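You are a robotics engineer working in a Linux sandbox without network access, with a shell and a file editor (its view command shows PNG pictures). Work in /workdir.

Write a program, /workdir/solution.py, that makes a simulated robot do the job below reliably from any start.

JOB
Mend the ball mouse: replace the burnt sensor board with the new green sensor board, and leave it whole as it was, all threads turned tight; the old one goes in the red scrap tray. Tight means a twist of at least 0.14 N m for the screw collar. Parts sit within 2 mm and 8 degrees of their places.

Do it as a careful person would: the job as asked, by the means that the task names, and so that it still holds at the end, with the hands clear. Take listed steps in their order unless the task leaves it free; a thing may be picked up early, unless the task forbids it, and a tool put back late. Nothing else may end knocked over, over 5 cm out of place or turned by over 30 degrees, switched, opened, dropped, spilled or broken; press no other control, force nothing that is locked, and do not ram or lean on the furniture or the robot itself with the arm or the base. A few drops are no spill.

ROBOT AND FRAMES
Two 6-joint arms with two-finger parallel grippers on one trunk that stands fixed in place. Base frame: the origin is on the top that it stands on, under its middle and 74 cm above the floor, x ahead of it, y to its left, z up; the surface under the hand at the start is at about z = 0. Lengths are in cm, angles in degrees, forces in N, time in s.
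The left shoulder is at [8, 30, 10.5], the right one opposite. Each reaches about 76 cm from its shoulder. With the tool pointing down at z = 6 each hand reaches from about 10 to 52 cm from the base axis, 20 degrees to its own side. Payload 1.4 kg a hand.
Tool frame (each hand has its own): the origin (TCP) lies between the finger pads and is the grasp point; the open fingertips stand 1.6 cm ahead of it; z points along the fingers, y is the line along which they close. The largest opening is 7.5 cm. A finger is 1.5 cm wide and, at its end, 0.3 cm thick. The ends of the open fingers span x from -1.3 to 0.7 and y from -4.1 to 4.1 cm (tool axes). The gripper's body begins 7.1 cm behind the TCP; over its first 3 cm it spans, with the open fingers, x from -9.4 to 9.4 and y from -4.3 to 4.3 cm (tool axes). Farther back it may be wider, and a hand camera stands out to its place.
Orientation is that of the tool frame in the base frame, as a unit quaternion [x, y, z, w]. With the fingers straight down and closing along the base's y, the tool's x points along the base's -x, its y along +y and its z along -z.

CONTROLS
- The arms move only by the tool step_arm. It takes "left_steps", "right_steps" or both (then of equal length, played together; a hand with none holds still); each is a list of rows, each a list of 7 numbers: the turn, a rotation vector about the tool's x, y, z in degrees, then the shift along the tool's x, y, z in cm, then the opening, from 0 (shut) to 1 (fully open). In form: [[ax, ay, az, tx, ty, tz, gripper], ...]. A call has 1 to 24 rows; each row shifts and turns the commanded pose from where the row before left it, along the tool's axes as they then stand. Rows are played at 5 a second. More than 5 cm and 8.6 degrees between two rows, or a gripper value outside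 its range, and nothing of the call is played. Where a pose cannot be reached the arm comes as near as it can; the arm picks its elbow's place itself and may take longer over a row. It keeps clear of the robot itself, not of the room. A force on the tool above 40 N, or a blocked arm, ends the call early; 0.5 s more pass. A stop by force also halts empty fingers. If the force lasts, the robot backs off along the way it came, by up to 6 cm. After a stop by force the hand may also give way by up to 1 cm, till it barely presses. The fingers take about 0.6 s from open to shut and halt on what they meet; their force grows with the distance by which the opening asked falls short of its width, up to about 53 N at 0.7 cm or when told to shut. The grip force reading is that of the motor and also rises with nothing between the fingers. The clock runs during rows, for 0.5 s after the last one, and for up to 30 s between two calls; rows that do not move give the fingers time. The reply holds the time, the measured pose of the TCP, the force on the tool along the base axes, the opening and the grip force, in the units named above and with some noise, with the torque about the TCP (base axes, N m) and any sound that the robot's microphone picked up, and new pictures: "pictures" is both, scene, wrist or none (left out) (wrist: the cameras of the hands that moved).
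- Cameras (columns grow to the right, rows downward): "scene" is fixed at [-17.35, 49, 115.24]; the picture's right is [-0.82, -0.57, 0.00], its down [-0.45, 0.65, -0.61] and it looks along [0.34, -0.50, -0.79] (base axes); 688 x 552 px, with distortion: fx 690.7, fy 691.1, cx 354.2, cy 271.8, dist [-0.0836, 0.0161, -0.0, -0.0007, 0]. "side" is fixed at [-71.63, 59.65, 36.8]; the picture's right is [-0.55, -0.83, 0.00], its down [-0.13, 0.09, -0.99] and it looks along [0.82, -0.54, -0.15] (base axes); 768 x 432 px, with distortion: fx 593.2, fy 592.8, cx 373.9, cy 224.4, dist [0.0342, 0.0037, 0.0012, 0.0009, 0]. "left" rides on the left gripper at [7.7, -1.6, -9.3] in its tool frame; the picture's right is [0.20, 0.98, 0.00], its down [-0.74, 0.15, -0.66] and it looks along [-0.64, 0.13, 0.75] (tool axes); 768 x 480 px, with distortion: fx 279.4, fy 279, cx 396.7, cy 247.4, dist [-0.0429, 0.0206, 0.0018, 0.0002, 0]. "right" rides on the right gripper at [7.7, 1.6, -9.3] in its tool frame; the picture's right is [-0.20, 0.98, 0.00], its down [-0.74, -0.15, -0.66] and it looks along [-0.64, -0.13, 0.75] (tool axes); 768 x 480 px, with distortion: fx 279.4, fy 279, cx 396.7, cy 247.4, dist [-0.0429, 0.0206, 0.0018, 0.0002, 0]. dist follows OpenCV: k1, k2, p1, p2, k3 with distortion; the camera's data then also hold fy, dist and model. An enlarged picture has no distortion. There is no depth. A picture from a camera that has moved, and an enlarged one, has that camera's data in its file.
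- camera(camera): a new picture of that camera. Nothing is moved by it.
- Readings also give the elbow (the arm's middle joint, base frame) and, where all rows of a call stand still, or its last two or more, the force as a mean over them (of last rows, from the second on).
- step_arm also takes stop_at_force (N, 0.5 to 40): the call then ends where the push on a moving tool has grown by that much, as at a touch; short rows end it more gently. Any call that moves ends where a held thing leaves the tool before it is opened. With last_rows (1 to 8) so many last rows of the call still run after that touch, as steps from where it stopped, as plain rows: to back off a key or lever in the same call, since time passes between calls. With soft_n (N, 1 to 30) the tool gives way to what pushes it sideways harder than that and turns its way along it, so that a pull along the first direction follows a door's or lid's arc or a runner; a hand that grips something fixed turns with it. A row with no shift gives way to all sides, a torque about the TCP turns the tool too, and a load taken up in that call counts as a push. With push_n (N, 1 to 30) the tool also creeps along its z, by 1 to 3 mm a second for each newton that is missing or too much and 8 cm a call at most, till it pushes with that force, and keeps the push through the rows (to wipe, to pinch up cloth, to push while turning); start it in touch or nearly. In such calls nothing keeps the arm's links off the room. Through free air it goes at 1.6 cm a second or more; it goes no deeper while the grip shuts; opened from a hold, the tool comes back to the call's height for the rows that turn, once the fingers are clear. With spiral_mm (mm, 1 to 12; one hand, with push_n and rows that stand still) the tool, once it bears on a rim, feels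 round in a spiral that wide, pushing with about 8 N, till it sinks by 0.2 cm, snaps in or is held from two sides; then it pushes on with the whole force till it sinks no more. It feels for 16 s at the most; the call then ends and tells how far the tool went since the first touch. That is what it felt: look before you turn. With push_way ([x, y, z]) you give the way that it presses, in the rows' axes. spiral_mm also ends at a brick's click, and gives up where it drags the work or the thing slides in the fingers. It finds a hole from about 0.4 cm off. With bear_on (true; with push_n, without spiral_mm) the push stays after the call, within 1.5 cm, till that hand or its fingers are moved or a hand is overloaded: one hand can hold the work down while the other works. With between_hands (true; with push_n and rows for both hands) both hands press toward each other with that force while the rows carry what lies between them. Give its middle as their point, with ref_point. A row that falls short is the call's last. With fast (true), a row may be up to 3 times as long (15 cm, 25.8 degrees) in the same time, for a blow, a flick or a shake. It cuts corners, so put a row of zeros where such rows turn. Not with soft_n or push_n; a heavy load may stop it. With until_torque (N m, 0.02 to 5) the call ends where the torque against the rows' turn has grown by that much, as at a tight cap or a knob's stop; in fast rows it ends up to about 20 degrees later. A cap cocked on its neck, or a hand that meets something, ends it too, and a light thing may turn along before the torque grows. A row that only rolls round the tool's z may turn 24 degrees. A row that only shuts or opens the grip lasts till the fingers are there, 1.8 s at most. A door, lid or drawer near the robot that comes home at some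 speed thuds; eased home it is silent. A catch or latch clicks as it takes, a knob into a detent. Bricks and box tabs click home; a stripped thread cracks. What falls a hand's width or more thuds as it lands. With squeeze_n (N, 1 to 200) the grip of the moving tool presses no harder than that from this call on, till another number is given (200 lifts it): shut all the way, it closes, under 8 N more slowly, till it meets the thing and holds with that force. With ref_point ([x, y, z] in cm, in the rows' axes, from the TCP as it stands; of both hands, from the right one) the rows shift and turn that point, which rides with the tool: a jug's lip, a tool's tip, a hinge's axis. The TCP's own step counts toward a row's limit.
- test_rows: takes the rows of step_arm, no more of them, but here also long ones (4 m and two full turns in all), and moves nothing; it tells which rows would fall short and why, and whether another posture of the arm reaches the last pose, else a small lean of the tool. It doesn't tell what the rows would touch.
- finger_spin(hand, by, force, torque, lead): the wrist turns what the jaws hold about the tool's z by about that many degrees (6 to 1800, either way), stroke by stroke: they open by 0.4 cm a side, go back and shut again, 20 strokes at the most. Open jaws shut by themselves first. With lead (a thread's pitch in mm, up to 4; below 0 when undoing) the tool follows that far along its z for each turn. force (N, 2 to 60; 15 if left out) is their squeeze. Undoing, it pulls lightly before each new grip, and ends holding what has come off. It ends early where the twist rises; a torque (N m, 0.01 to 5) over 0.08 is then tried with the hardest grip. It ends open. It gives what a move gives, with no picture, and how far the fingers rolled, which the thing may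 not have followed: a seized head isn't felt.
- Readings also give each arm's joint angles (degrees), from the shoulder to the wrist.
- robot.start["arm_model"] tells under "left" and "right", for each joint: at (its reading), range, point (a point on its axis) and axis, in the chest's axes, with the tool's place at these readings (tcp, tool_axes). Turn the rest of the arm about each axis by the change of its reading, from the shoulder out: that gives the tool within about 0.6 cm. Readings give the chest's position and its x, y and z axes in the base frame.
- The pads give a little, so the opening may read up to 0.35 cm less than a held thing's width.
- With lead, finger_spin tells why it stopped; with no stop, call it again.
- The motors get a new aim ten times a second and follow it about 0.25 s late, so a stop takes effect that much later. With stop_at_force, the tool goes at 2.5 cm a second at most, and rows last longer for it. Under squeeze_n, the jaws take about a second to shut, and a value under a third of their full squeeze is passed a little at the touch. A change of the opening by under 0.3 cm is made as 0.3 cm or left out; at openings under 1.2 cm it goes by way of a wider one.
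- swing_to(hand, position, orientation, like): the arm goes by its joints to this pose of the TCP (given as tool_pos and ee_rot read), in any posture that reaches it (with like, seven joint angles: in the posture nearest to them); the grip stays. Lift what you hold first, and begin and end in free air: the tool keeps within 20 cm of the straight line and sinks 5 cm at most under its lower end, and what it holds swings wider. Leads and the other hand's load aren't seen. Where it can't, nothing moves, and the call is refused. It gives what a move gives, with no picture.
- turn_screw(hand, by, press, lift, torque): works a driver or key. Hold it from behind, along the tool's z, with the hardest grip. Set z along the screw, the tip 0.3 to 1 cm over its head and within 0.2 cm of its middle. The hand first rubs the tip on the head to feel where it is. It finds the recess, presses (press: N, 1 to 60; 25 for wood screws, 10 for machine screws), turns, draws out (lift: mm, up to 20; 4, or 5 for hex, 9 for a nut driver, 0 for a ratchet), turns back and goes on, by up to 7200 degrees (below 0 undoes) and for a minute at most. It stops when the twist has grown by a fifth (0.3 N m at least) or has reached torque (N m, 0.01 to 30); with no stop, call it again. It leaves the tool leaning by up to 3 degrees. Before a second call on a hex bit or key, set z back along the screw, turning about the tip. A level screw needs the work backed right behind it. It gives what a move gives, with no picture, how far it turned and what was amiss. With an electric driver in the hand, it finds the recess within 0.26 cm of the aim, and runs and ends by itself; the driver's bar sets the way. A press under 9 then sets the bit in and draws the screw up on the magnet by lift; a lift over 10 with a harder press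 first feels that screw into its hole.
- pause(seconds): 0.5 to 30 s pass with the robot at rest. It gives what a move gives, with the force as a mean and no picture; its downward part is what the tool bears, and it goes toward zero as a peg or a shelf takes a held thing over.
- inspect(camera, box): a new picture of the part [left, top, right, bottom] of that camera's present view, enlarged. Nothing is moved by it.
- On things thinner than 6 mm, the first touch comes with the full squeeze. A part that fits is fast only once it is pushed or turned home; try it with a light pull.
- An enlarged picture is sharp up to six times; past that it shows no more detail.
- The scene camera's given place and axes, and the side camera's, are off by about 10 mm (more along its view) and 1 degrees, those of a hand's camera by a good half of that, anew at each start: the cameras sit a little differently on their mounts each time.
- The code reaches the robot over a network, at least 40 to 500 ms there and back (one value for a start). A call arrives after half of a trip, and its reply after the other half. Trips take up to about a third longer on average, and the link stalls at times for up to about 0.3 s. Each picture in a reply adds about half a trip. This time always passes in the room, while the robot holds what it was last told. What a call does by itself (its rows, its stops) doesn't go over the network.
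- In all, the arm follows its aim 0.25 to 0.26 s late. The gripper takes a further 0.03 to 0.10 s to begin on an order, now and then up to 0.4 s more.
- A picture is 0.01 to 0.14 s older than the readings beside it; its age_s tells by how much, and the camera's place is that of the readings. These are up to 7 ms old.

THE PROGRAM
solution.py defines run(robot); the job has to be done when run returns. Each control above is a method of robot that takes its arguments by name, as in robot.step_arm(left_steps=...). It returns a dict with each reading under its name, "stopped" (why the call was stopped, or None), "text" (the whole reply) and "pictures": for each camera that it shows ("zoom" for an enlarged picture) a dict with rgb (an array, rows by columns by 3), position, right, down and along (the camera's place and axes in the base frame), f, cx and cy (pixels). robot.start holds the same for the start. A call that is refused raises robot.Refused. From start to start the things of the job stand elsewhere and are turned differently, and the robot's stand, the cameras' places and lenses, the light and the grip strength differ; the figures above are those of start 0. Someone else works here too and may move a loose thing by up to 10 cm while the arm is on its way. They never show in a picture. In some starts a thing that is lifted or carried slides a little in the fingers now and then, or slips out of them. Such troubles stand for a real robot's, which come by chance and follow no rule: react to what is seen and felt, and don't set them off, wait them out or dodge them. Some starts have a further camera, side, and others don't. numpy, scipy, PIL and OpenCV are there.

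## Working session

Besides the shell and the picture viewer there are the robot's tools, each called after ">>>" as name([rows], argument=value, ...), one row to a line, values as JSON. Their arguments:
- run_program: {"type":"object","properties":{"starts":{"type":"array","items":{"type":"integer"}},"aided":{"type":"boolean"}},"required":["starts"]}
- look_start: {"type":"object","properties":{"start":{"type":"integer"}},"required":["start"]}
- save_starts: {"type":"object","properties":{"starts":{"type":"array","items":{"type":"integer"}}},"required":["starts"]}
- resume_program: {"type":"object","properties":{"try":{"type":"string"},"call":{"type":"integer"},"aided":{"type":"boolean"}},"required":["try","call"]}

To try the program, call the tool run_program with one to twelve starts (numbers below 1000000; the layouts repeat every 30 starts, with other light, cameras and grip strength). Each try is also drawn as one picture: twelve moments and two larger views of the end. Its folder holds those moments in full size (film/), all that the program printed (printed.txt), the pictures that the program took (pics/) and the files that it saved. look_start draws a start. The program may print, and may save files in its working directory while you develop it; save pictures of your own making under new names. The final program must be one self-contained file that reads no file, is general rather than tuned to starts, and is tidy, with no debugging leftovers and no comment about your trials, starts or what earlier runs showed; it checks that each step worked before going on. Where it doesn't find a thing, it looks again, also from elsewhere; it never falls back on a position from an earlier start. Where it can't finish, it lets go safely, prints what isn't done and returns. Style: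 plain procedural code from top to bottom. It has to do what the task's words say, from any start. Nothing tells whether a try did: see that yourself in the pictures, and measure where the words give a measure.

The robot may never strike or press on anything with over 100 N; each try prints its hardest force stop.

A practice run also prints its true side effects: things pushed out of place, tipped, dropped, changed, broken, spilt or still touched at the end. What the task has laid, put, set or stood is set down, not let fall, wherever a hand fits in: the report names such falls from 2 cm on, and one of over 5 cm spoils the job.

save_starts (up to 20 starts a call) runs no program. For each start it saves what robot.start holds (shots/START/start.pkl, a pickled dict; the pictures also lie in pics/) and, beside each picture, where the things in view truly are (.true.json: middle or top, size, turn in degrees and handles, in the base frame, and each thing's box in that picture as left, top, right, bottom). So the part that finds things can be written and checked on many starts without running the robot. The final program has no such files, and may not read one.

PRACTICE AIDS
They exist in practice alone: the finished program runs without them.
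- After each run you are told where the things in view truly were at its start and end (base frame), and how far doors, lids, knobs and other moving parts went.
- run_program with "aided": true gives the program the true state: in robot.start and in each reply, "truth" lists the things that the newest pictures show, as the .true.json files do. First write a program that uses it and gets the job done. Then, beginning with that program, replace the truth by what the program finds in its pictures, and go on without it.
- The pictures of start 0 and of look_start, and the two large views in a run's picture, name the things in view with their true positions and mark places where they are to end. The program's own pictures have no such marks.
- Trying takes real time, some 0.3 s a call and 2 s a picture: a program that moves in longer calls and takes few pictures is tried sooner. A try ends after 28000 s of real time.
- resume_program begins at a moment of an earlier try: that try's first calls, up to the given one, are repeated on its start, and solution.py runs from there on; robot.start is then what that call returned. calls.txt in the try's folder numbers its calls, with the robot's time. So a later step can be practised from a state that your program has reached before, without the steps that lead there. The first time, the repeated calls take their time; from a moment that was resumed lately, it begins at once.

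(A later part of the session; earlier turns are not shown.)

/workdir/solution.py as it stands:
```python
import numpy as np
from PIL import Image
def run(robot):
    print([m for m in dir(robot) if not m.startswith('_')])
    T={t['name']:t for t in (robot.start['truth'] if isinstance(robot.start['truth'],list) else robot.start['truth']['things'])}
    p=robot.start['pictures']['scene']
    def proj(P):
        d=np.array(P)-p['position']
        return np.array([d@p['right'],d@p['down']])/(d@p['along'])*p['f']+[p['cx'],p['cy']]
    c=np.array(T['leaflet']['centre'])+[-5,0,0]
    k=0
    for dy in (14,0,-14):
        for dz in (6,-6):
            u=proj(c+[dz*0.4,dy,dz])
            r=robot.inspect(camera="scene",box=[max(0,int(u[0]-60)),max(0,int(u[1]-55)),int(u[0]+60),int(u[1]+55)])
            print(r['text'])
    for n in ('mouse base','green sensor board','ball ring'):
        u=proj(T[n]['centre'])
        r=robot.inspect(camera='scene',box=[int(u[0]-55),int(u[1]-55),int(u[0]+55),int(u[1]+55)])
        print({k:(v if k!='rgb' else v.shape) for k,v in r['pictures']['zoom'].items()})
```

View /workdir/pics/m.png

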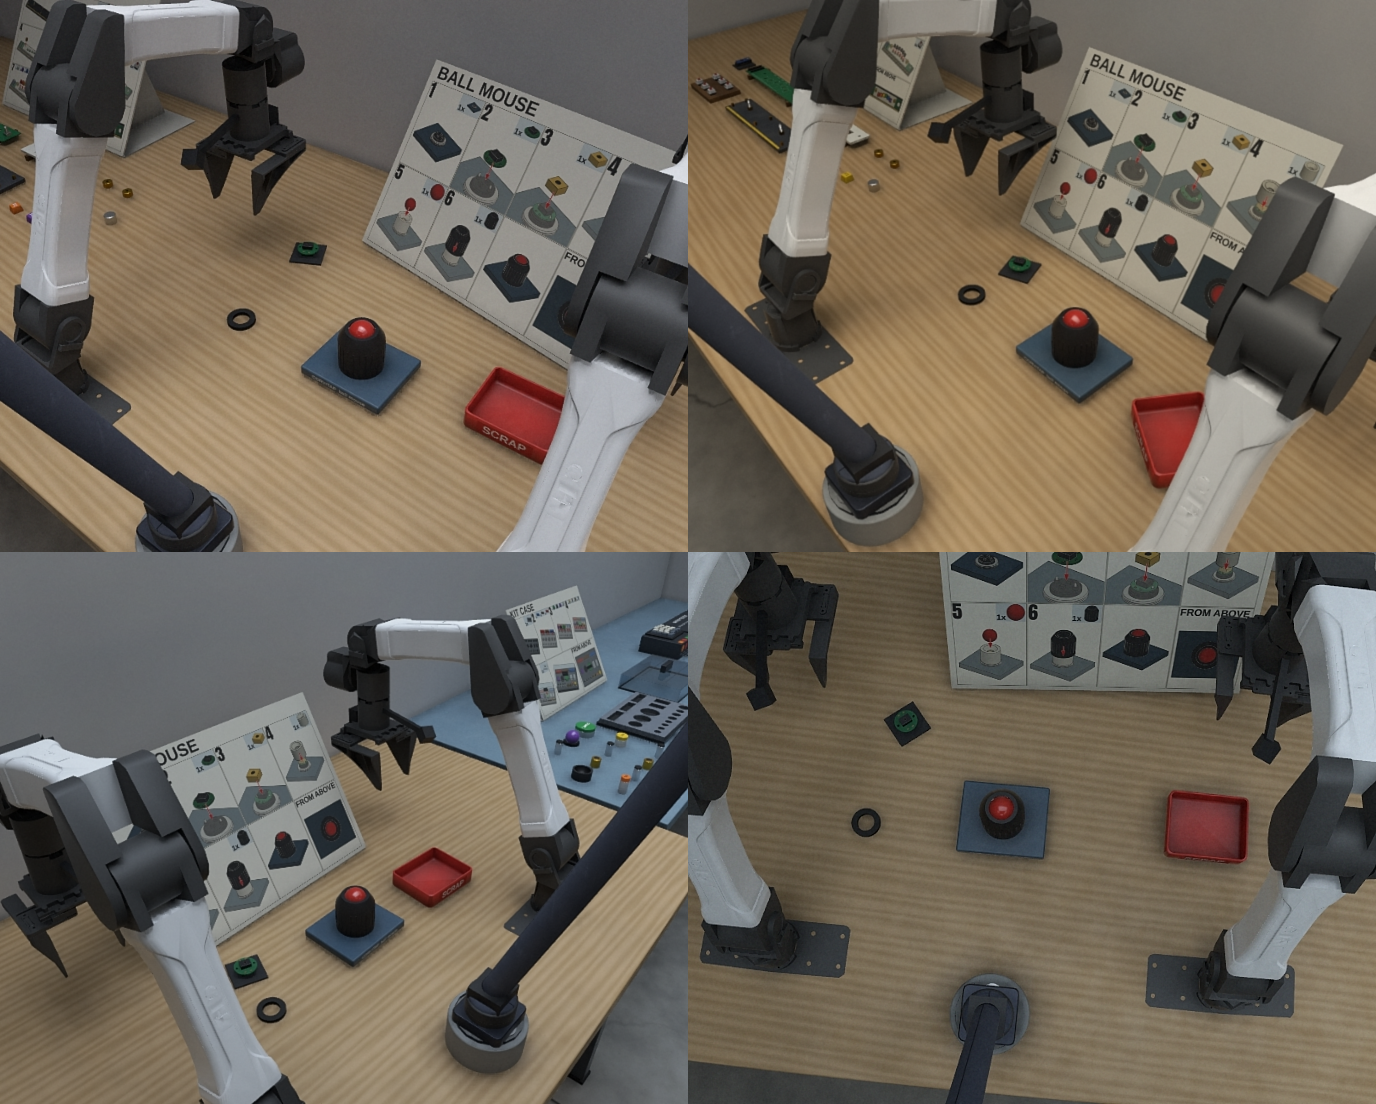

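>>> run_program(starts=[4], aided=true)

```text
start 4: the program crashed; ended at 1 s after 5 calls; force stops 0; side effects: none; picture: runs/004_start4/film.png
truly, at the start (base frame, cm): green sensor board middle [46.2, 22.0, 1.6], turned -64.0 degrees; red ball middle [30.8, 1.0, 6.7], turned -90.0 degrees; screw collar middle [30.8, 1.0, 4.6], turned -90.0 degrees; red scrap tray top [35.1, -19.1, 0.4], turned -89.0 degrees; sensor rest middle [46.2, 22.0, 0.6], turned -64.0 degrees; scrap tray middle [35.1, -19.1, 1.4], turned -89.0 degrees; ball ring middle [28.8, 20.0, 0.3], turned -90.0 degrees; volume knob middle [33.8, 54.5, 0.8], turned -90.0 degrees; leaflet middle [59.0, -5.5, 13.3], turned -101.0 degrees; thumb nut middle [40.8, 58.5, 0.6], turned -90.0 degrees; mouse base middle [30.8, 1.0, 1.9], turned -90.0 degrees; black ball seat middle [26.3, -69.0, 1.1], turned -94.0 degrees
truly, at the end (base frame, cm): green sensor board middle [46.2, 22.0, 1.6], turned -64.0 degrees; red ball middle [30.8, 1.0, 6.7], turned -90.0 degrees; screw collar middle [30.8, 1.0, 4.6], turned -90.0 degrees; red scrap tray top [35.1, -19.1, 0.4], turned -89.0 degrees; sensor rest middle [46.2, 22.0, 0.6], turned -64.0 degrees; scrap tray middle [35.1, -19.1, 1.4], turned -89.0 degrees; ball ring middle [28.8, 20.0, 0.3], turned -90.0 degrees; volume knob middle [33.8, 54.5, 0.8], turned -90.0 degrees; leaflet middle [59.0, -5.5, 13.3], turned -101.0 degrees; thumb nut middle [40.8, 58.5, 0.6], turned -90.0 degrees; mouse base middle [30.8, 1.0, 1.9], turned -90.0 degrees; black ball seat middle [26.3, -69.0, 1.1], turned -94.0 degrees
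['Refused', 'start']
4.92 times; it has an f, cx and cy of its own
4.96 times; it has an f, cx and cy of its own
4.90 times; it has an f, cx and cy of its own
4.94 times; it has an f, cx and cy of its own
Traceback (most recent call last):
  File "solution.py", line 15, in run
    r=robot.inspect(camera="scene",box=[max(0,int(u[0]-60)),max(0,int(u[1]-55)),int(u[0]+60),int(u[1]+55)])
Refused: 691 is not a number from 0 to 688
```

```bash
cd /workdir; ls runs/004_start4 runs/004_start4/pics; cat runs/004_start4/calls.txt; python3 -c "
from PIL import Image
import glob
fs=sorted(glob.glob('runs/004_start4/pics/*zoom*.png'))
ims=[Image.open(f) for f in fs]; print([i.size for i in ims])
w,h=ims[0].size
W=Image.new('RGB',(w*2,h*2))
for k,im in enumerate(ims): W.paste(im,((k//2)*w,(k%2)*h))
W.save('/workdir/pics/m.png')
"
```

```text
runs/004_start4:
calls.txt
film
film.png
pics
printed.txt
solution.py

runs/004_start4/pics:
000_left.json
000_left.png
000_right.json
000_right.png
000_scene.json
000_scene.png
000_side.json
000_side.png
001_zoom.json
001_zoom.png
002_zoom.json
002_zoom.png
003_zoom.json
003_zoom.png
004_zoom.json
004_zoom.png
1 0.1 s inspect
2 0.5 s inspect
3 0.8 s inspect
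4 1.1 s inspect
[(688, 548), (688, 548), (688, 548), (688, 548)]
```

View /workdir/pics/m.png

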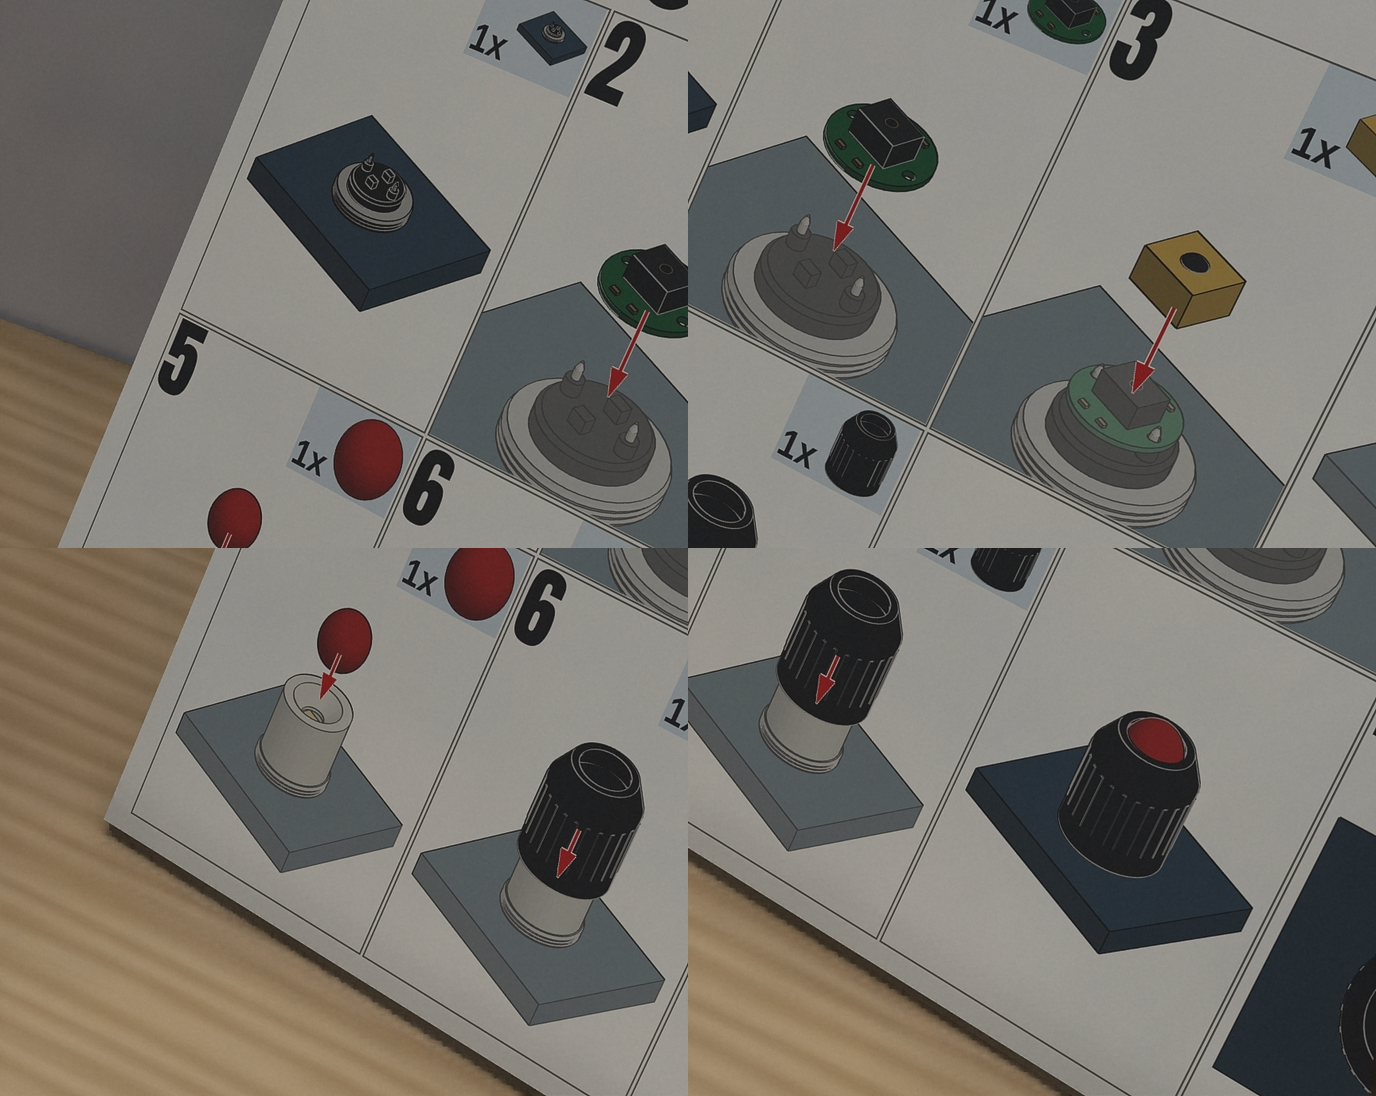

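```bash
mkdir -p /workdir/dev; cd /workdir; cat > dev/lib0.py <<'EOF'
import numpy as np, cv2, pickle, time
from scipy.spatial.transform import Rotation as Rot
np.set_printoptions(precision=2,suppress=True,linewidth=160)
S={}
LOG=[]
def note(r,tag=''):
    for k,v in r.items():
        if k not in('pictures','text'): S[k]=v
    LOG.append((tag,{k:v for k,v in r.items() if k!='pictures'},{c:{k:v for k,v in p.items() if k!='rgb'} for c,p in (r.get('pictures') or {}).items()}))
    pickle.dump(LOG,open('log.pkl','wb'))
    return r
def pose(h):
    return np.array(S[h+'_tool_pos'],float),Rot.from_quat(S[h+'_ee_rot']).as_matrix()
def down(yaw):
    return Rot.from_euler('z',yaw,degrees=True).as_matrix()@np.diag([-1.,1,-1])
def rows_to(p0,R0,p1,R1,g,lin=3.0,ang=7.0):
    rv=Rot.from_matrix(R0.T@R1).as_rotvec()
    n=int(max(1,np.ceil(np.linalg.norm(p1-p0)/lin),np.ceil(np.degrees(np.linalg.norm(rv))/ang)))
    rows=[];R=R0
    for i in range(n):
        rows.append([*np.degrees(rv/n),*(R.T@(p1-p0)/n),g]);R=R@Rot.from_rotvec(rv/n).as_matrix()
    return [[float(x) for x in r] for r in rows]
def step(robot,h,rows,tag='',**kw):
    for i in range(0,len(rows),24):
        r=note(robot.step_arm(**{h+'_steps':rows[i:i+24]},**kw),tag)
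    return r
def err(h,p,R):
    p0,R0=pose(h)
    return p0-p,np.degrees(Rot.from_matrix(R0@R.T).as_rotvec())
def goto(robot,h,p,R,g,n=1,tag='',lin=3.0,**kw):
    p=np.array(p,float)
    for i in range(n):
        p0,R0=pose(h)
        r=step(robot,h,rows_to(p0,R0,p,R,g,lin=lin),tag,**kw)
        print('  goto',tag,*err(h,p,R),'F',np.array(S[h+'_force']),r['stopped'])
    return r
def truth():
    return {t['name']:t for t in S['truth']}
EOF
cat > dev/e1.py <<'EOF'
def run(robot):
    note(robot.start)
    T=truth(); B=np.array(T['mouse base']['centre']); B[2]=0
    h='right'
    yaw=np.degrees(np.arctan2(B[1]+30,B[0]-6))
    r=goto(robot,h,[30,-22,17],down(yaw),1)
    print(r['text']); print(r.keys())
    r=goto(robot,h,B+[0,0,13],down(yaw),1,n=4)
    r=note(robot.camera(camera=h),'above'); print(r['text'],r.keys())
    r=note(robot.inspect(camera=h,box=[200,0,600,250]),'z'); print(r['text'],r.keys(),{k:v for k,v in r['pictures']['zoom'].items() if k!='rgb'})
    for ax in range(3):
        for d in [0.1]*8+[-0.1]*12+[0.1]*4:
            row=[0]*6+[1]; row[3+ax]=d
            step(robot,h,[row]); print(ax,d,*err(h,B+[0,0,13],down(yaw)),np.array(S[h+'_joint angles']),np.array(S[h+'_force']))
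    for g in (0.5,0.2,0.0):
        r=step(robot,h,[[0]*6+[g]]*2,tag='g',pictures='wrist'); print(S[h+'_finger_gap'],S[h+'_gripper_force'])
    r=note(robot.inspect(camera=h,box=[300,130,500,255]),'z')
    r=note(robot.inspect(camera='scene',box=[300,300,430,420]),'z')
    r=note(robot.inspect(camera='scene',box=[270,220,350,280]),'z')
EOF
cat dev/lib0.py dev/e1.py > solution.py
```

```text
(no output)
```

>>> run_program(starts=[4], aided=true)

```text
start 4: the program ran to its end; ended at 79 s after 85 calls; force stops 0; side effects: none; picture: runs/005_start4/film.png
truly, at the start (base frame, cm): green sensor board middle [46.2, 22.0, 1.6], turned -64.0 degrees; red ball middle [30.8, 1.0, 6.7], turned -90.0 degrees; screw collar middle [30.8, 1.0, 4.6], turned -90.0 degrees; red scrap tray top [35.1, -19.1, 0.4], turned -89.0 degrees; sensor rest middle [46.2, 22.0, 0.6], turned -64.0 degrees; scrap tray middle [35.1, -19.1, 1.4], turned -89.0 degrees; ball ring middle [28.8, 20.0, 0.3], turned -90.0 degrees; volume knob middle [33.8, 54.5, 0.8], turned -90.0 degrees; leaflet middle [59.0, -5.5, 13.3], turned -101.0 degrees; thumb nut middle [40.8, 58.5, 0.6], turned -90.0 degrees; mouse base middle [30.8, 1.0, 1.9], turned -90.0 degrees; black ball seat middle [26.3, -69.0, 1.1], turned -94.0 degrees
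truly, at the end (base frame, cm): green sensor board middle [46.2, 22.0, 1.6], turned -64.0 degrees; red ball middle [30.8, 1.0, 6.7], turned -90.0 degrees; screw collar middle [30.8, 1.0, 4.6], turned -90.0 degrees; red scrap tray top [35.1, -19.1, 0.4], turned -89.0 degrees; mouse base middle [30.8, 1.0, 1.9], turned -90.0 degrees; sensor rest middle [46.2, 22.0, 0.6], turned -64.0 degrees; ball ring middle [28.8, 20.0, 0.3], turned -90.0 degrees; scrap tray middle [35.1, -19.1, 1.4], turned -89.0 degrees; volume knob middle [33.8, 54.5, 0.8], turned -90.0 degrees; leaflet middle [59.0, -5.5, 13.3], turned -101.0 degrees; thumb nut middle [40.8, 58.5, 0.6], turned -90.0 degrees
1 0.1 [-0.03 -1.47 -0.41] [ 0.25 -0.52 -0.  ] [50.2 37.4  0.  54.6 87.5 90.2 -1.1] [1.4 1.7 1.3]
2 0.1 [-0.03 -1.46 -0.52] [ 0.25 -0.52 -0.  ] [50.2 37.4  0.  54.8 87.3 90.2 -1.1] [1.5 1.9 0.3]
2 0.1 [ 0.   -1.43 -0.6 ] [ 0.25 -0.52  0.1 ] [50.2 37.4  0.  55.  87.1 90.2 -1.1] [1.8 1.2 0.8]
2 0.1 [ 0.   -1.43 -0.6 ] [ 0.25 -0.52  0.1 ] [50.2 37.4  0.  55.  87.1 90.2 -1.1] [0.7 0.6 0.3]
2 0.1 [-0.03 -1.42 -0.74] [ 0.25 -0.52 -0.  ] [50.2 37.4  0.  55.3 86.8 90.2 -1.1] [ 0.3 -1.1 -1.1]
2 0.1 [ 0.   -1.43 -0.85] [ 0.25 -0.52 -0.  ] [50.2 37.3  0.  55.8 86.5 90.2 -1.1] [1.5 1.1 0.4]
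2 0.1 [-0.03 -1.41 -0.85] [ 0.25 -0.52 -0.  ] [50.2 37.3  0.  55.8 86.5 90.2 -1.1] [1.2 0.8 1. ]
2 0.1 [-0.04 -1.4  -0.97] [ 0.25 -0.52 -0.  ] [50.3 37.3  0.  56.  86.2 90.2 -1.1] [1.  0.7 0.7]
2 0.1 [-0.07 -1.45 -1.14] [ 0.25 -0.52 -0.  ] [50.2 37.   0.  56.9 85.6 90.2 -1.1] [2.  1.9 1.1]
2 -0.1 [-0.11 -1.45 -1.15] [ 0.2  -0.41 -0.  ] [50.3 37.   0.  56.9 85.7 90.2 -1. ] [ 1.   0.8 -0.1]
2 -0.1 [-0.12 -1.47 -1.07] [ 0.2  -0.41 -0.  ] [50.3 37.   0.  56.8 85.9 90.2 -1. ] [-0.6  0.1 -1.4]
2 -0.1 [-0.07 -1.44 -0.84] [ 0.4  -0.57 -0.  ] [50.2 37.   0.  56.2 86.2 90.2 -1.1] [3.5 3.6 1.4]
2 -0.1 [-0.07 -1.44 -0.73] [ 0.4  -0.57 -0.  ] [50.3 37.   0.  55.8 86.5 90.2 -1. ] [-0.4 -1.3 -0.6]
2 -0.1 [-0.04 -1.38 -0.54] [ 0.45 -0.67 -0.  ] [50.3 37.1  0.  55.3 86.9 90.2 -1. ] [-0.8 -1.3 -0.6]
2 -0.1 [-0.05 -1.39 -0.37] [ 0.6  -0.73 -0.  ] [50.3 37.1  0.  54.9 87.2 90.2 -1. ] [-1.5 -1.6 -1.3]
2 -0.1 [-0.06 -1.39 -0.36] [ 0.6  -0.73 -0.  ] [50.3 37.1  0.  54.9 87.1 90.2 -1. ] [0.7 0.  0.3]
2 -0.1 [-0.05 -1.37 -0.18] [ 0.6  -0.73 -0.  ] [50.3 37.2  0.  54.2 87.7 90.2 -1. ] [-1.7 -0.2 -1.2]
2 -0.1 [-0.04 -1.39 -0.17] [ 0.6  -0.73 -0.  ] [50.3 37.2  0.  54.2 87.6 90.2 -1. ] [0.7 0.9 1.4]
2 -0.1 [-0.04 -1.39 -0.18] [ 0.6  -0.73 -0.  ] [50.3 37.2  0.  54.2 87.6 90.2 -1. ] [0.9 0.4 0.3]
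2 -0.1 [-0.11 -1.49 -0.14] [ 0.4  -0.57 -0.  ] [50.3 37.2  0.  54.2 87.9 90.2 -1. ] [-0.2 -1.2 -0.6]
2 -0.1 [-0.1  -1.49 -0.13] [ 0.4  -0.57 -0.  ] [50.3 37.2  0.  54.2 87.9 90.2 -1. ] [ 0.2 -0.5 -0.1]
2 0.1 [-0.1  -1.48 -0.13] [ 0.4  -0.57 -0.  ] [50.3 37.2  0.  54.2 87.9 90.2 -1. ] [ 0.  -0.8 -2.6]
2 0.1 [-0.1  -1.48 -0.13] [ 0.4  -0.57 -0.  ] [50.3 37.2  0.  54.2 87.9 90.2 -1. ] [ 0.  -0.5 -0.6]
2 0.1 [-0.08 -1.48 -0.14] [ 0.45 -0.67 -0.05] [50.2 37.2  0.  54.2 87.8 90.2 -1.1] [1.  0.6 0.2]
2 0.1 [-0.08 -1.48 -0.14] [ 0.4  -0.57 -0.  ] [50.2 37.2  0.  54.2 87.8 90.2 -1. ] [-0.1  1.   0.8]
3.79 0.1
1.49 0.1
0.0 45.2
```

```bash
cd /workdir; R=runs/005_start4; ls $R $R/pics; head -82 $R/printed.txt | cut -c1-400; head -12 $R/calls.txt
```

```text
runs/005_start4:
calls.txt
film
film.png
log.pkl
pics
printed.txt
solution.py

runs/005_start4/pics:
000_left.json
000_left.png
000_right.json
000_right.png
000_scene.json
000_scene.png
000_side.json
000_side.png
007_right.json
007_right.png
008_zoom.json
008_zoom.png
093_right.json
093_right.png
094_right.json
094_right.png
096_right.json
096_right.png
097_zoom.json
097_zoom.png
098_zoom.json
098_zoom.png
099_zoom.json
099_zoom.png
  goto  [ 0.14  0.09 -0.07] [ 0.2  -0.16 -0.  ] F [2.2 0.3 2.4] None
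time: 2.3
left_tool_pos: [39.47, 29.66, 11.44]
left_ee_rot: [0.0, 1.0, -0.002, -0.017]
left_force: [0.1, 0.9, 0.8]
left_ft_torque: [-0.01, 0.0, -0.01]
left_finger_gap: 7.49
left_gripper_force: 0.1
left_joint angles: [0.4, 25.8, 0.0, 75.7, 80.5, 89.8, 0.4]
left_elbow: [19.5, 29.89, 34.31]
right_tool_pos: [30.14, -21.91, 16.93]
right_ee_rot: [-0.433, 0.901, 0.001, 0.002]
right_force: [2.2, 0.3, 2.4]
right_ft_torque: [0.0, 0.02, 0.05]
right_finger_gap: 7.49
right_gripper_force: 0.0
right_joint angles: [23.1, 5.0, 0.0, 89.2, 85.6, 90.0, -28.1]
right_elbow: [10.01, -28.3, 36.79]
right joints allow a turn about the tool's z of: [160.0, -90.0]
chest position: [0.0, 0.0, 10.5]
chest axes: [[1.0, 0.0, 0.0], [0.0, 1.0, 0.0], [0.0, 0.0, 1.0]]
dict_keys(['stopped', 'text', 'time', 'left_tool_pos', 'left_ee_rot', 'left_force', 'left_ft_torque', 'left_finger_gap', 'left_gripper_force', 'left_joint angles', 'left_elbow', 'right_tool_pos', 'right_ee_rot', 'right_force', 'right_ft_torque', 'right_finger_gap', 'right_gripper_force', 'right_joint angles', 'right_elbow', "right joints allow a turn about the tool's z of", 'chest position', 'ches
  goto  [-0.37 -2.92  0.46] [0.62 0.04 0.2 ] F [3.8 4.  2.3] None
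  goto  [-0.37 -2.11  0.08] [ 0.26 -0.    0.1 ] F [4.  2.6 1.6] None
  goto  [-0.35 -1.74 -0.05] [ 0.31 -0.11  0.1 ] F [-1.4 -1.2 -1.2] None
  goto  [-0.3  -1.41 -0.18] [ 0.25 -0.52  0.1 ] F [-5.2 -7.6 -3.8] None
taken dict_keys(['stopped', 'text', 'taken', 'truth', 'pictures'])
1.87 times; it has an f, cx and cy of its own dict_keys(['stopped', 'text', '1.87 times; it has an f, cx and cy of its own', 'truth', 'pictures']) {'position': array([24.34, -5.54, 22.24]), 'right': array([-0.64,  0.77, -0.  ]), 'down': array([0.57, 0.48, 0.66]), 'along': array([ 0.51,  0.42, -0.75]), 'f': 521.4, 'cx': 378.0, 'cy': 474.9, 'age_s': 0.023}
0 0.1 [-0.3  -1.4  -0.15] [ 0.35 -0.47  0.1 ] [50.5 37.1  0.  54.4 87.9 90.2 -0.8] [1.  0.5 0.3]
0 0.1 [-0.33 -1.52 -0.33] [ 0.15 -0.31 -0.  ] [50.5 37.   0.  55.  87.7 90.2 -0.8] [0.3 0.8 0.2]
0 0.1 [-0.43 -1.55 -0.39] [-0.   -0.26  0.1 ] [50.5 36.8  0.  55.5 87.5 90.2 -0.8] [1.8 1.1 0.9]
0 0.1 [-0.4  -1.59 -0.37] [-0.   -0.26 -0.05] [50.5 36.7  0.  55.5 87.5 90.2 -0.8] [1.  1.9 1.1]
0 0.1 [-0.46 -1.72 -0.33] [-0.   -0.26 -0.05] [50.4 36.4  0.  56.  87.4 90.2 -0.8] [1.2 1.7 1.1]
0 0.1 [-0.54 -1.82 -0.4 ] [-0.   -0.26 -0.05] [50.4 36.   0.  56.9 87.  90.2 -0.8] [1.5 1.9 0.7]
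0 0.1 [-0.54 -1.82 -0.4 ] [-0.   -0.26 -0.05] [50.4 36.   0.  56.9 87.  90.2 -0.8] [1.4 1.9 1.1]
0 0.1 [-0.61 -1.89 -0.37] [-0.   -0.26 -0.05] [50.4 35.6  0.  57.4 86.8 90.2 -0.8] [1.6 1.9 0.4]
0 -0.1 [-0.58 -1.91 -0.37] [-0.   -0.26 -0.05] [50.4 35.6  0.  57.4 86.8 90.2 -0.9] [0.5 0.1 0. ]
0 -0.1 [-0.54 -1.83 -0.24] [ 0.25 -0.52 -0.  ] [50.4 35.7  0.  57.  86.9 90.2 -0.9] [-1.6 -1.9 -1.2]
0 -0.1 [-0.53 -1.83 -0.24] [ 0.25 -0.52 -0.  ] [50.4 35.7  0.  57.  86.9 90.2 -0.9] [-0.5 -1.1 -1. ]
0 -0.1 [-0.4  -1.67 -0.13] [ 0.4  -0.57 -0.  ] [50.4 36.1  0.  56.  87.2 90.2 -0.9] [-3.6 -3.3 -2.1]
0 -0.1 [-0.36 -1.64 -0.15] [ 0.4  -0.57 -0.  ] [50.4 36.3  0.  55.7 87.3 90.2 -0.9] [-1.6 -2.7 -0.9]
0 -0.1 [-0.19 -1.51 -0.15] [ 0.45 -0.67 -0.16] [50.3 36.8  0.  54.9 87.5 90.2 -0.9] [5.2 5.4 2.4]
0 -0.1 [-0.2  -1.49 -0.19] [ 0.35 -0.47 -0.  ] [50.4 37.   0.  54.7 87.7 90.2 -0.9] [-1.7 -1.7 -0.9]
0 -0.1 [-0.21 -1.41 -0.2 ] [ 0.4  -0.57 -0.  ] [50.4 37.1  0.  54.5 87.7 90.2 -0.9] [-1.  -1.  -0.9]
0 -0.1 [-0.11 -1.26 -0.2 ] [ 0.4  -0.57  0.1 ] [50.5 37.7  0.  53.6 88.1 90.2 -0.9] [ 0.8  1.1 -0.1]
0 -0.1 [-0.05 -1.29 -0.34] [ 0.4  -0.57 -0.  ] [50.4 37.6  0.  53.9 87.8 90.2 -0.9] [-1.   0.5 -0.7]
0 -0.1 [-0.04 -1.25 -0.3 ] [ 0.45 -0.67 -0.  ] [50.4 37.6  0.  53.8 87.8 90.2 -0.9] [-1.4 -0.8 -0.5]
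0 -0.1 [ 0.07 -1.14 -0.31] [ 0.6  -0.73 -0.  ] [50.4 38.   0.  53.2 87.9 90.2 -0.9] [-1.7 -1.8 -0.5]
0 0.1 [ 0.07 -1.19 -0.29] [ 0.45 -0.67 -0.  ] [50.4 38.   0.  53.2 88.  90.2 -0.9] [-0.4 -0.3 -1.5]
0 0.1 [-0.01 -1.26 -0.39] [ 0.35 -0.47 -0.05] [50.3 37.9  0.  53.6 87.9 90.2 -0.9] [1.1 1.1 0.1]
0 0.1 [-0.05 -1.34 -0.43] [ 0.25 -0.52 -0.05] [50.3 37.7  0.  54.2 87.7 90.2 -0.9] [4.  5.1 2.1]
0 0.1 [-0.09 -1.34 -0.41] [ 0.25 -0.52 -0.05] [50.4 37.6  0.  54.2 87.7 90.2 -0.9] [3.  3.  1.6]
1 0.1 [-0.12 -1.34 -0.44] [ 0.2  -0.41 -0.  ] [50.4 37.6  0.  54.2 87.7 90.2 -0.9] [ 0.6 -0.4  0.2]
1 0.1 [-0.2  -1.25 -0.42] [ 0.25 -0.52  0.1 ] [50.5 37.6  0.  54.2 87.7 90.2 -0.8] [4.9 4.7 2.8]
1 0.1 [-0.3  -1.25 -0.41] [ 0.2  -0.41  0.1 ] [50.7 37.5  0.  54.3 87.7 90.2 -0.7] [-2.4 -4.7 -2.9]
1 0.1 [-0.39 -1.15 -0.41] [ 0.25 -0.52  0.1 ] [50.8 37.5  0.  54.3 87.7 90.2 -0.5] [0.3 0.3 0.5]
1 0.1 [-0.4  -1.14 -0.4 ] [ 0.25 -0.52  0.1 ] [50.9 37.5  0.  54.3 87.7 90.2 -0.5] [1.3 0.1 0.7]
1 0.1 [-0.51 -1.08 -0.39] [ 0.25 -0.52  0.1 ] [51.  37.5  0.  54.3 87.7 90.2 -0.4] [ 0.8 -0.7 -0.6]
1 0.1 [-0.6  -0.99 -0.41] [ 0.25 -0.52  0.1 ] [51.2 37.5  0.  54.3 87.7 90.2 -0.2] [ 0.   0.2 -0.2]
1 0.1 [-0.67 -0.93 -0.39] [ 0.25 -0.52  0.1 ] [51.3 37.5  0.  54.3 87.7 90.1 -0.1] [0.7 0.2 0.3]
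1 -0.1 [-0.57 -0.95 -0.36] [ 0.45 -0.42 -0.05] [51.2 37.4  0.  54.3 87.6 90.1 -0.1] [4.8 5.9 2.9]
1 -0.1 [-0.56 -0.99 -0.38] [ 0.4  -0.57 -0.05] [51.1 37.5  0.  54.3 87.6 90.2 -0.2] [1.1 0.1 0.3]
1 -0.1 [-0.49 -1.07 -0.38] [ 0.4  -0.57 -0.05] [51.  37.5  0.  54.3 87.6 90.1 -0.3] [1.  0.7 0.5]
1 -0.1 [-0.49 -1.11 -0.42] [ 0.2  -0.41  0.1 ] [51.  37.5  0.  54.5 87.6 90.2 -0.4] [-2.6 -2.9 -2.3]
1 -0.1 [-0.45 -1.13 -0.41] [ 0.25 -0.52 -0.  ] [50.9 37.4  0.  54.5 87.6 90.2 -0.4] [0.7 0.6 0.4]
1 -0.1 [-0.35 -1.22 -0.42] [ 0.25 -0.52 -0.  ] [50.8 37.4  0.  54.5 87.6 90.2 -0.6] [ 0.6  0.4 -0.5]
1 -0.1 [-0.26 -1.31 -0.34] [ 0.25 -0.52 -0.  ] [50.6 37.5  0.  54.3 87.8 90.2 -0.7] [-1.5 -0.6 -0.5]
1 -0.1 [-0.18 -1.37 -0.36] [ 0.25 -0.52 -0.  ] [50.4 37.4  0.  54.3 87.7 90.2 -0.9] [ 0.8  0.6 -0.7]
1 -0.1 [-0.18 -1.37 -0.36] [ 0.25 -0.52 -0.  ] [50.4 37.4  0.  54.3 87.7 90.2 -0.9] [-0.3  1.2 -0.7]
1 -0.1 [-0.06 -1.46 -0.38] [ 0.25 -0.52 -0.  ] [50.2 37.5  0.  54.3 87.7 90.2 -1. ] [-3.2 -3.9 -1.8]
1 -0.1 [ 0.01 -1.52 -0.36] [ 0.25 -0.52 -0.  ] [50.1 37.4  0.  54.4 87.7 90.2 -1.2] [0.2 1.2 0.7]
1 -0.1 [ 0.13 -1.62 -0.36] [ 0.25 -0.52 -0.  ] [49.9 37.4  0.  54.4 87.7 90.2 -1.3] [0.  1.1 0. ]
1 0.1 [ 0.1  -1.59 -0.36] [ 0.25 -0.52 -0.  ] [50.  37.4  0.  54.4 87.7 90.2 -1.3] [1.3 2.9 1.3]
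1 0.1 [ 0.06 -1.49 -0.33] [ 0.35 -0.47  0.1 ] [50.1 37.5  0.  54.2 87.7 90.2 -1.3] [-1.7 -2.  -2.2]
1 0.1 [ 0.04 -1.44 -0.32] [ 0.4  -0.57  0.1 ] [50.2 37.4  0.  54.2 87.6 90.2 -1.2] [0.7 1.6 1. ]
1 0.1 [-0.03 -1.47 -0.41] [ 0.25 -0.52 -0.  ] [50.2 37.4  0.  54.6 87.5 90.2 -1.1] [1.4 1.7 1.3]
2 0.1 [-0.03 -1.46 -0.52] [ 0.25 -0.52 -0.  ] [50.2 37.4  0.  54.8 87.3 90.2 -1.1] [1.5 1.9 0.3]
2 0.1 [ 0.   -1.43 -0.6 ] [ 0.25 -0.52  0.1 ] [50.2 37.4  0.  55.  87.1 90.2 -1.1] [1.8 1.2 0.8]
2 0.1 [ 0.   -1.43 -0.6 ] [ 0.25 -0.52  0.1 ] [50.2 37.4  0.  55.  87.1 90.2 -1.1] [0.7 0.6 0.3]
2 0.1 [-0.03 -1.42 -0.74] [ 0.25 -0.52 -0.  ] [50.2 37.4  0.  55.3 86.8 90.2 -1.1] [ 0.3 -1.1 -1.1]
2 0.1 [ 0.   -1.43 -0.85] [ 0.25 -0.52 -0.  ] [50.2 37.3  0.  55.8 86.5 90.2 -1.1] [1.5 1.1 0.4]
2 0.1 [-0.03 -1.41 -0.85] [ 0.25 -0.52 -0.  ] [50.2 37.3  0.  55.8 86.5 90.2 -1.1] [1.2 0.8 1. ]
1 2.3 s step_arm
2 4.6 s step_arm
3 5.5 s step_arm
4 6.4 s step_arm
5 7.3 s step_arm
6 7.5 s camera
7 7.8 s inspect
8 8.8 s step_arm
9 9.7 s step_arm
10 10.7 s step_arm
11 11.6 s step_arm
12 12.5 s step_arm
```

```bash
cd /workdir; cat > dev/mont.py <<'EOF'
import sys
from PIL import Image, ImageDraw
# usage: mont.py cols width files...
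cols=int(sys.argv[1]); w=int(sys.argv[2]); fs=sys.argv[3:]
ims=[]
for f in fs:
    box=None
    if '@' in f: f,b=f.split('@'); box=[int(x) for x in b.split(',')]
    im=Image.open(f).convert('RGB')
    if box: im=im.crop(box)
    im=im.resize((w,int(im.size[1]*w/im.size[0])),Image.LANCZOS)
    ImageDraw.Draw(im).text((3,3),'/'.join(f.split('/')[-3:]).replace('/pics',''),fill=(255,255,0))
    ims.append(im)
rows=[ims[i:i+cols] for i in range(0,len(ims),cols)]
H=sum(max(i.size[1] for i in r) for r in rows)
W=Image.new('RGB',(w*cols,H)); y=0
for r in rows:
    for k,im in enumerate(r): W.paste(im,(k*w,y))
    y+=max(i.size[1] for i in r)
W.save('/workdir/pics/m.png')
EOF
R=runs/005_start4/pics; python3 dev/mont.py 2 700 $R/007_right.png $R/094_right.png $R/096_right.png $R/097_zoom.png $R/098_zoom.png $R/099_zoom.png; cat $R/007_right.json $R/008_zoom.json; python3 -c "
from PIL import Image
print(Image.open('$R/008_zoom.png').size,Image.open('$R/097_zoom.png').size)"
```

```text
{"position": [24.34, -5.54, 22.24], "right": [-0.638, 0.7701, -0.0018], "down": [0.5749, 0.4777, 0.6643], "along": [0.5124, 0.4229, -0.7474], "f": 279.4, "cx": 396.7, "cy": 247.4, "fy": 279.0, "dist": [-0.0429, 0.0206, 0.0018, 0.0002, 0], "model": "radial", "age_s": 0.034}{"position": [24.34, -5.54, 22.24], "right": [-0.6379, 0.7701, -0.0013], "down": [0.5749, 0.4772, 0.6647], "along": [0.5125, 0.4234, -0.7471], "f": 521.4, "cx": 378.0, "cy": 474.9, "age_s": 0.023}(768, 480) (768, 480)
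```

View /workdir/pics/m.png

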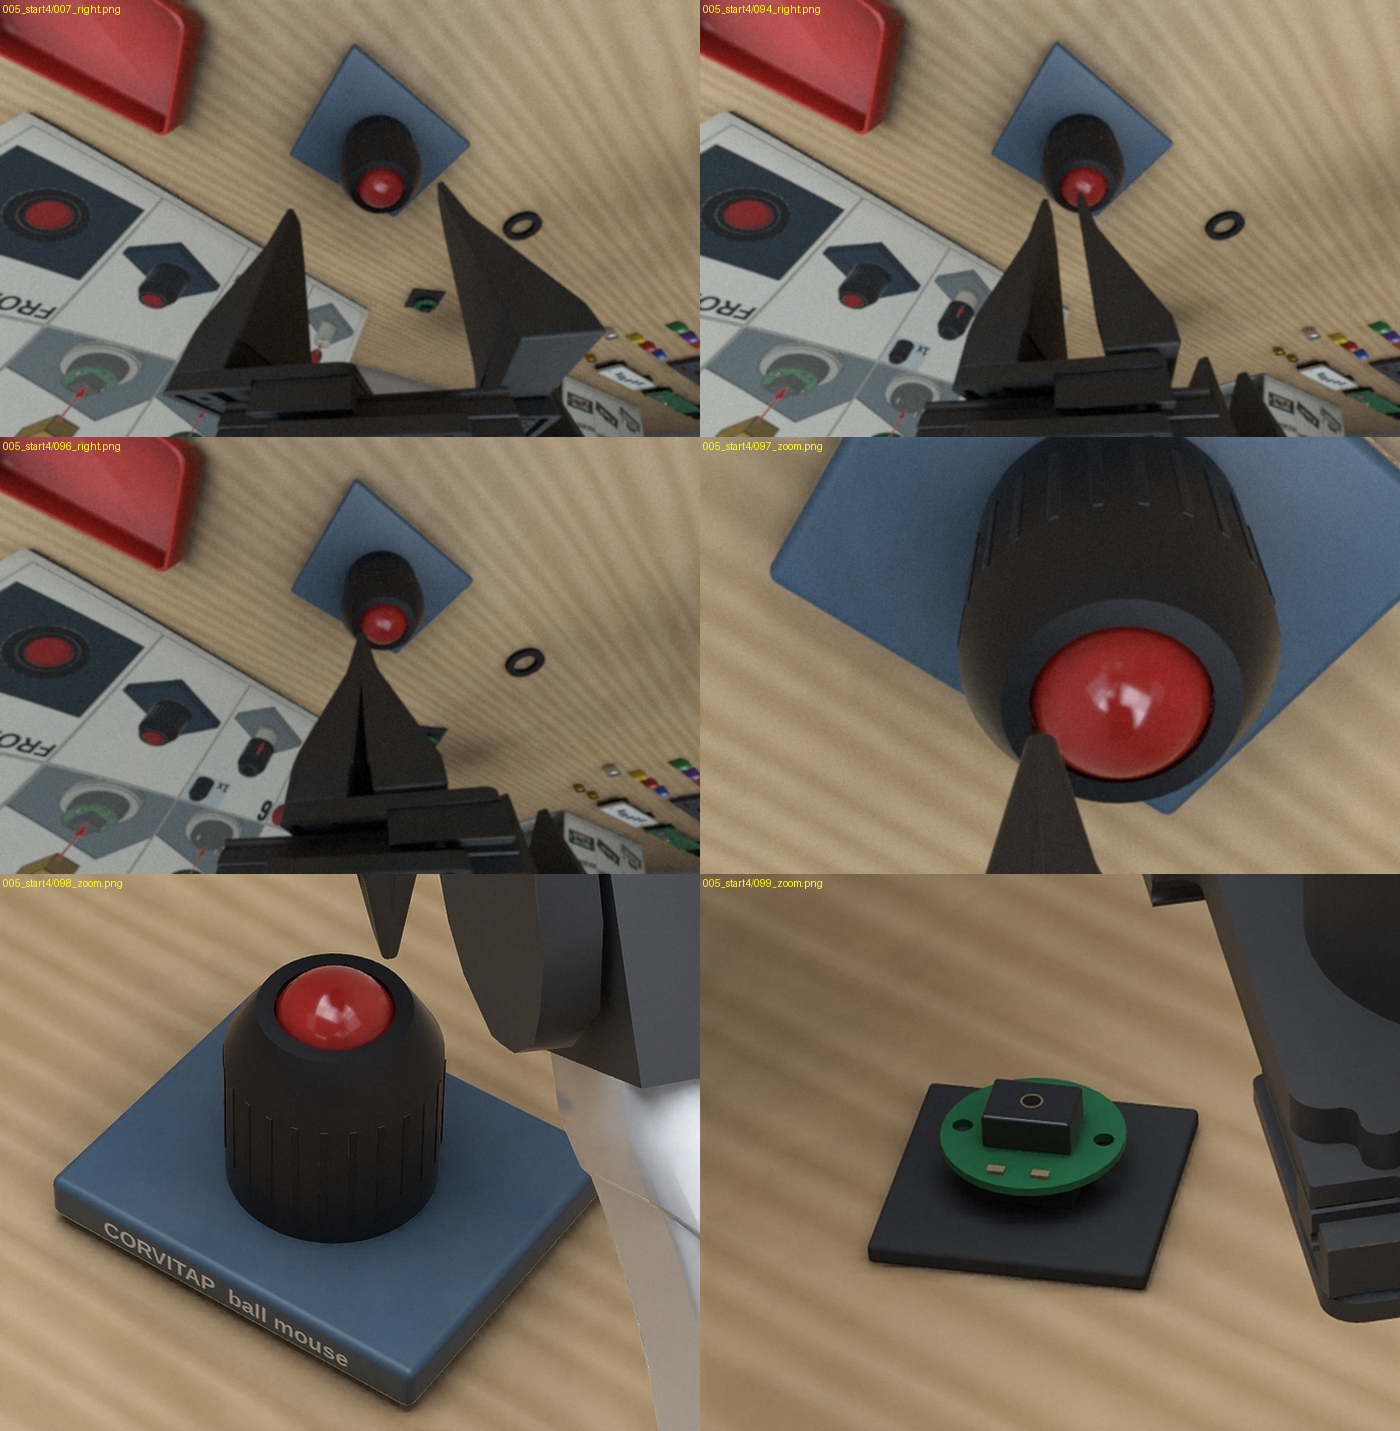

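```bash
cd /workdir; cat > dev/e2.py <<'EOF'
def tilted(yaw,tilt):
    return down(yaw)@Rot.from_euler('y',tilt,degrees=True).as_matrix()
def zoom(robot,h,P,rad,tag):
    c=note(robot.camera(camera=h),tag+'_full')['pictures'][h]
    d=np.array(P)-c['position']; z=d@c['along']
    u=np.array([d@c['right'],d@c['down']])/z*c['f']+[c['cx'],c['cy']]
    s=rad/z*c['f']
    box=[int(max(0,u[0]-s*1.6)),int(max(0,u[1]-s)),int(min(768,u[0]+s*1.6)),int(min(480,u[1]+s))]
    return note(robot.inspect(camera=h,box=box),tag)
def run(robot):
    note(robot.start)
    T=truth(); B=np.array(T['mouse base']['centre']); B[2]=0
    G=np.array(T['green sensor board']['centre']); Ri=np.array(T['ball ring']['centre'])
    for h,sy in (('right',-30),('left',30)):
        yaw=np.degrees(np.arctan2(B[1]-sy,B[0]-6))
        goto(robot,h,[30,sy*0.75,16],down(yaw),1)
        for g in (1,0.75,0.5,0.25,0.0):
            step(robot,h,[[0]*6+[g]]*3,tag='g'); print(S[h+'_finger_gap'])
            note(robot.inspect(camera=h,box=[280,160,520,310]),'fing')
        step(robot,h,[[0]*6+[1]]*3,tag='g')
        for dy,tl,z in ((0,-15,13),(0,-5,11),(30,-10,11.5),(-30,-10,11.5),(60,-10,12),(-60,-10,12)):
            R=Rot.from_rotvec(np.radians(tl)*np.array([-np.sin(np.radians(yaw)),np.cos(np.radians(yaw)),0])).as_matrix()@down(yaw+dy)
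            goto(robot,h,B+[0,0,z],R,1,n=2)
            zoom(robot,h,B+[0,0,3],9,'base')
        goto(robot,h,B+[0,0,12],tilted(yaw,10),1,n=2)
        if h=='left':
            for k,d in enumerate([(0.3,0,0),(0.3,0,0),(-0.3,0,0),(-0.3,0,0),(0,.3,0),(0,.3,0),(0,-.3,0),(0,-.3,0),(0,0,.3),(0,0,.3),(0,0,-.3),(0,0,-.3)]):
                step(robot,h,[[0,0,0,*d,1],[0]*6+[1]])
                note(robot.inspect(camera=h,box=[200,20,600,270]),'hyst')
            for P,nm in ((G,'board'),(Ri,'ring')):
                yaw=np.degrees(np.arctan2(P[1]-sy,P[0]-6))
                goto(robot,h,[P[0],P[1],12],down(yaw),1,n=1)
                for dy,z in ((0,6),(40,4.5),(-40,4.5),(-80,4.5)):
                    goto(robot,h,[P[0],P[1],z],down(yaw+dy),1,n=2)
                    zoom(robot,h,P,3.5,nm)
                goto(robot,h,[P[0],P[1],12],down(yaw),1,n=1)
        goto(robot,h,[30,sy*0.75,16],down(yaw),1)
        goto(robot,h,[35,sy,14],down(0),1)
EOF
cat dev/lib0.py dev/e2.py > solution.py
```

```text
(no output)
```

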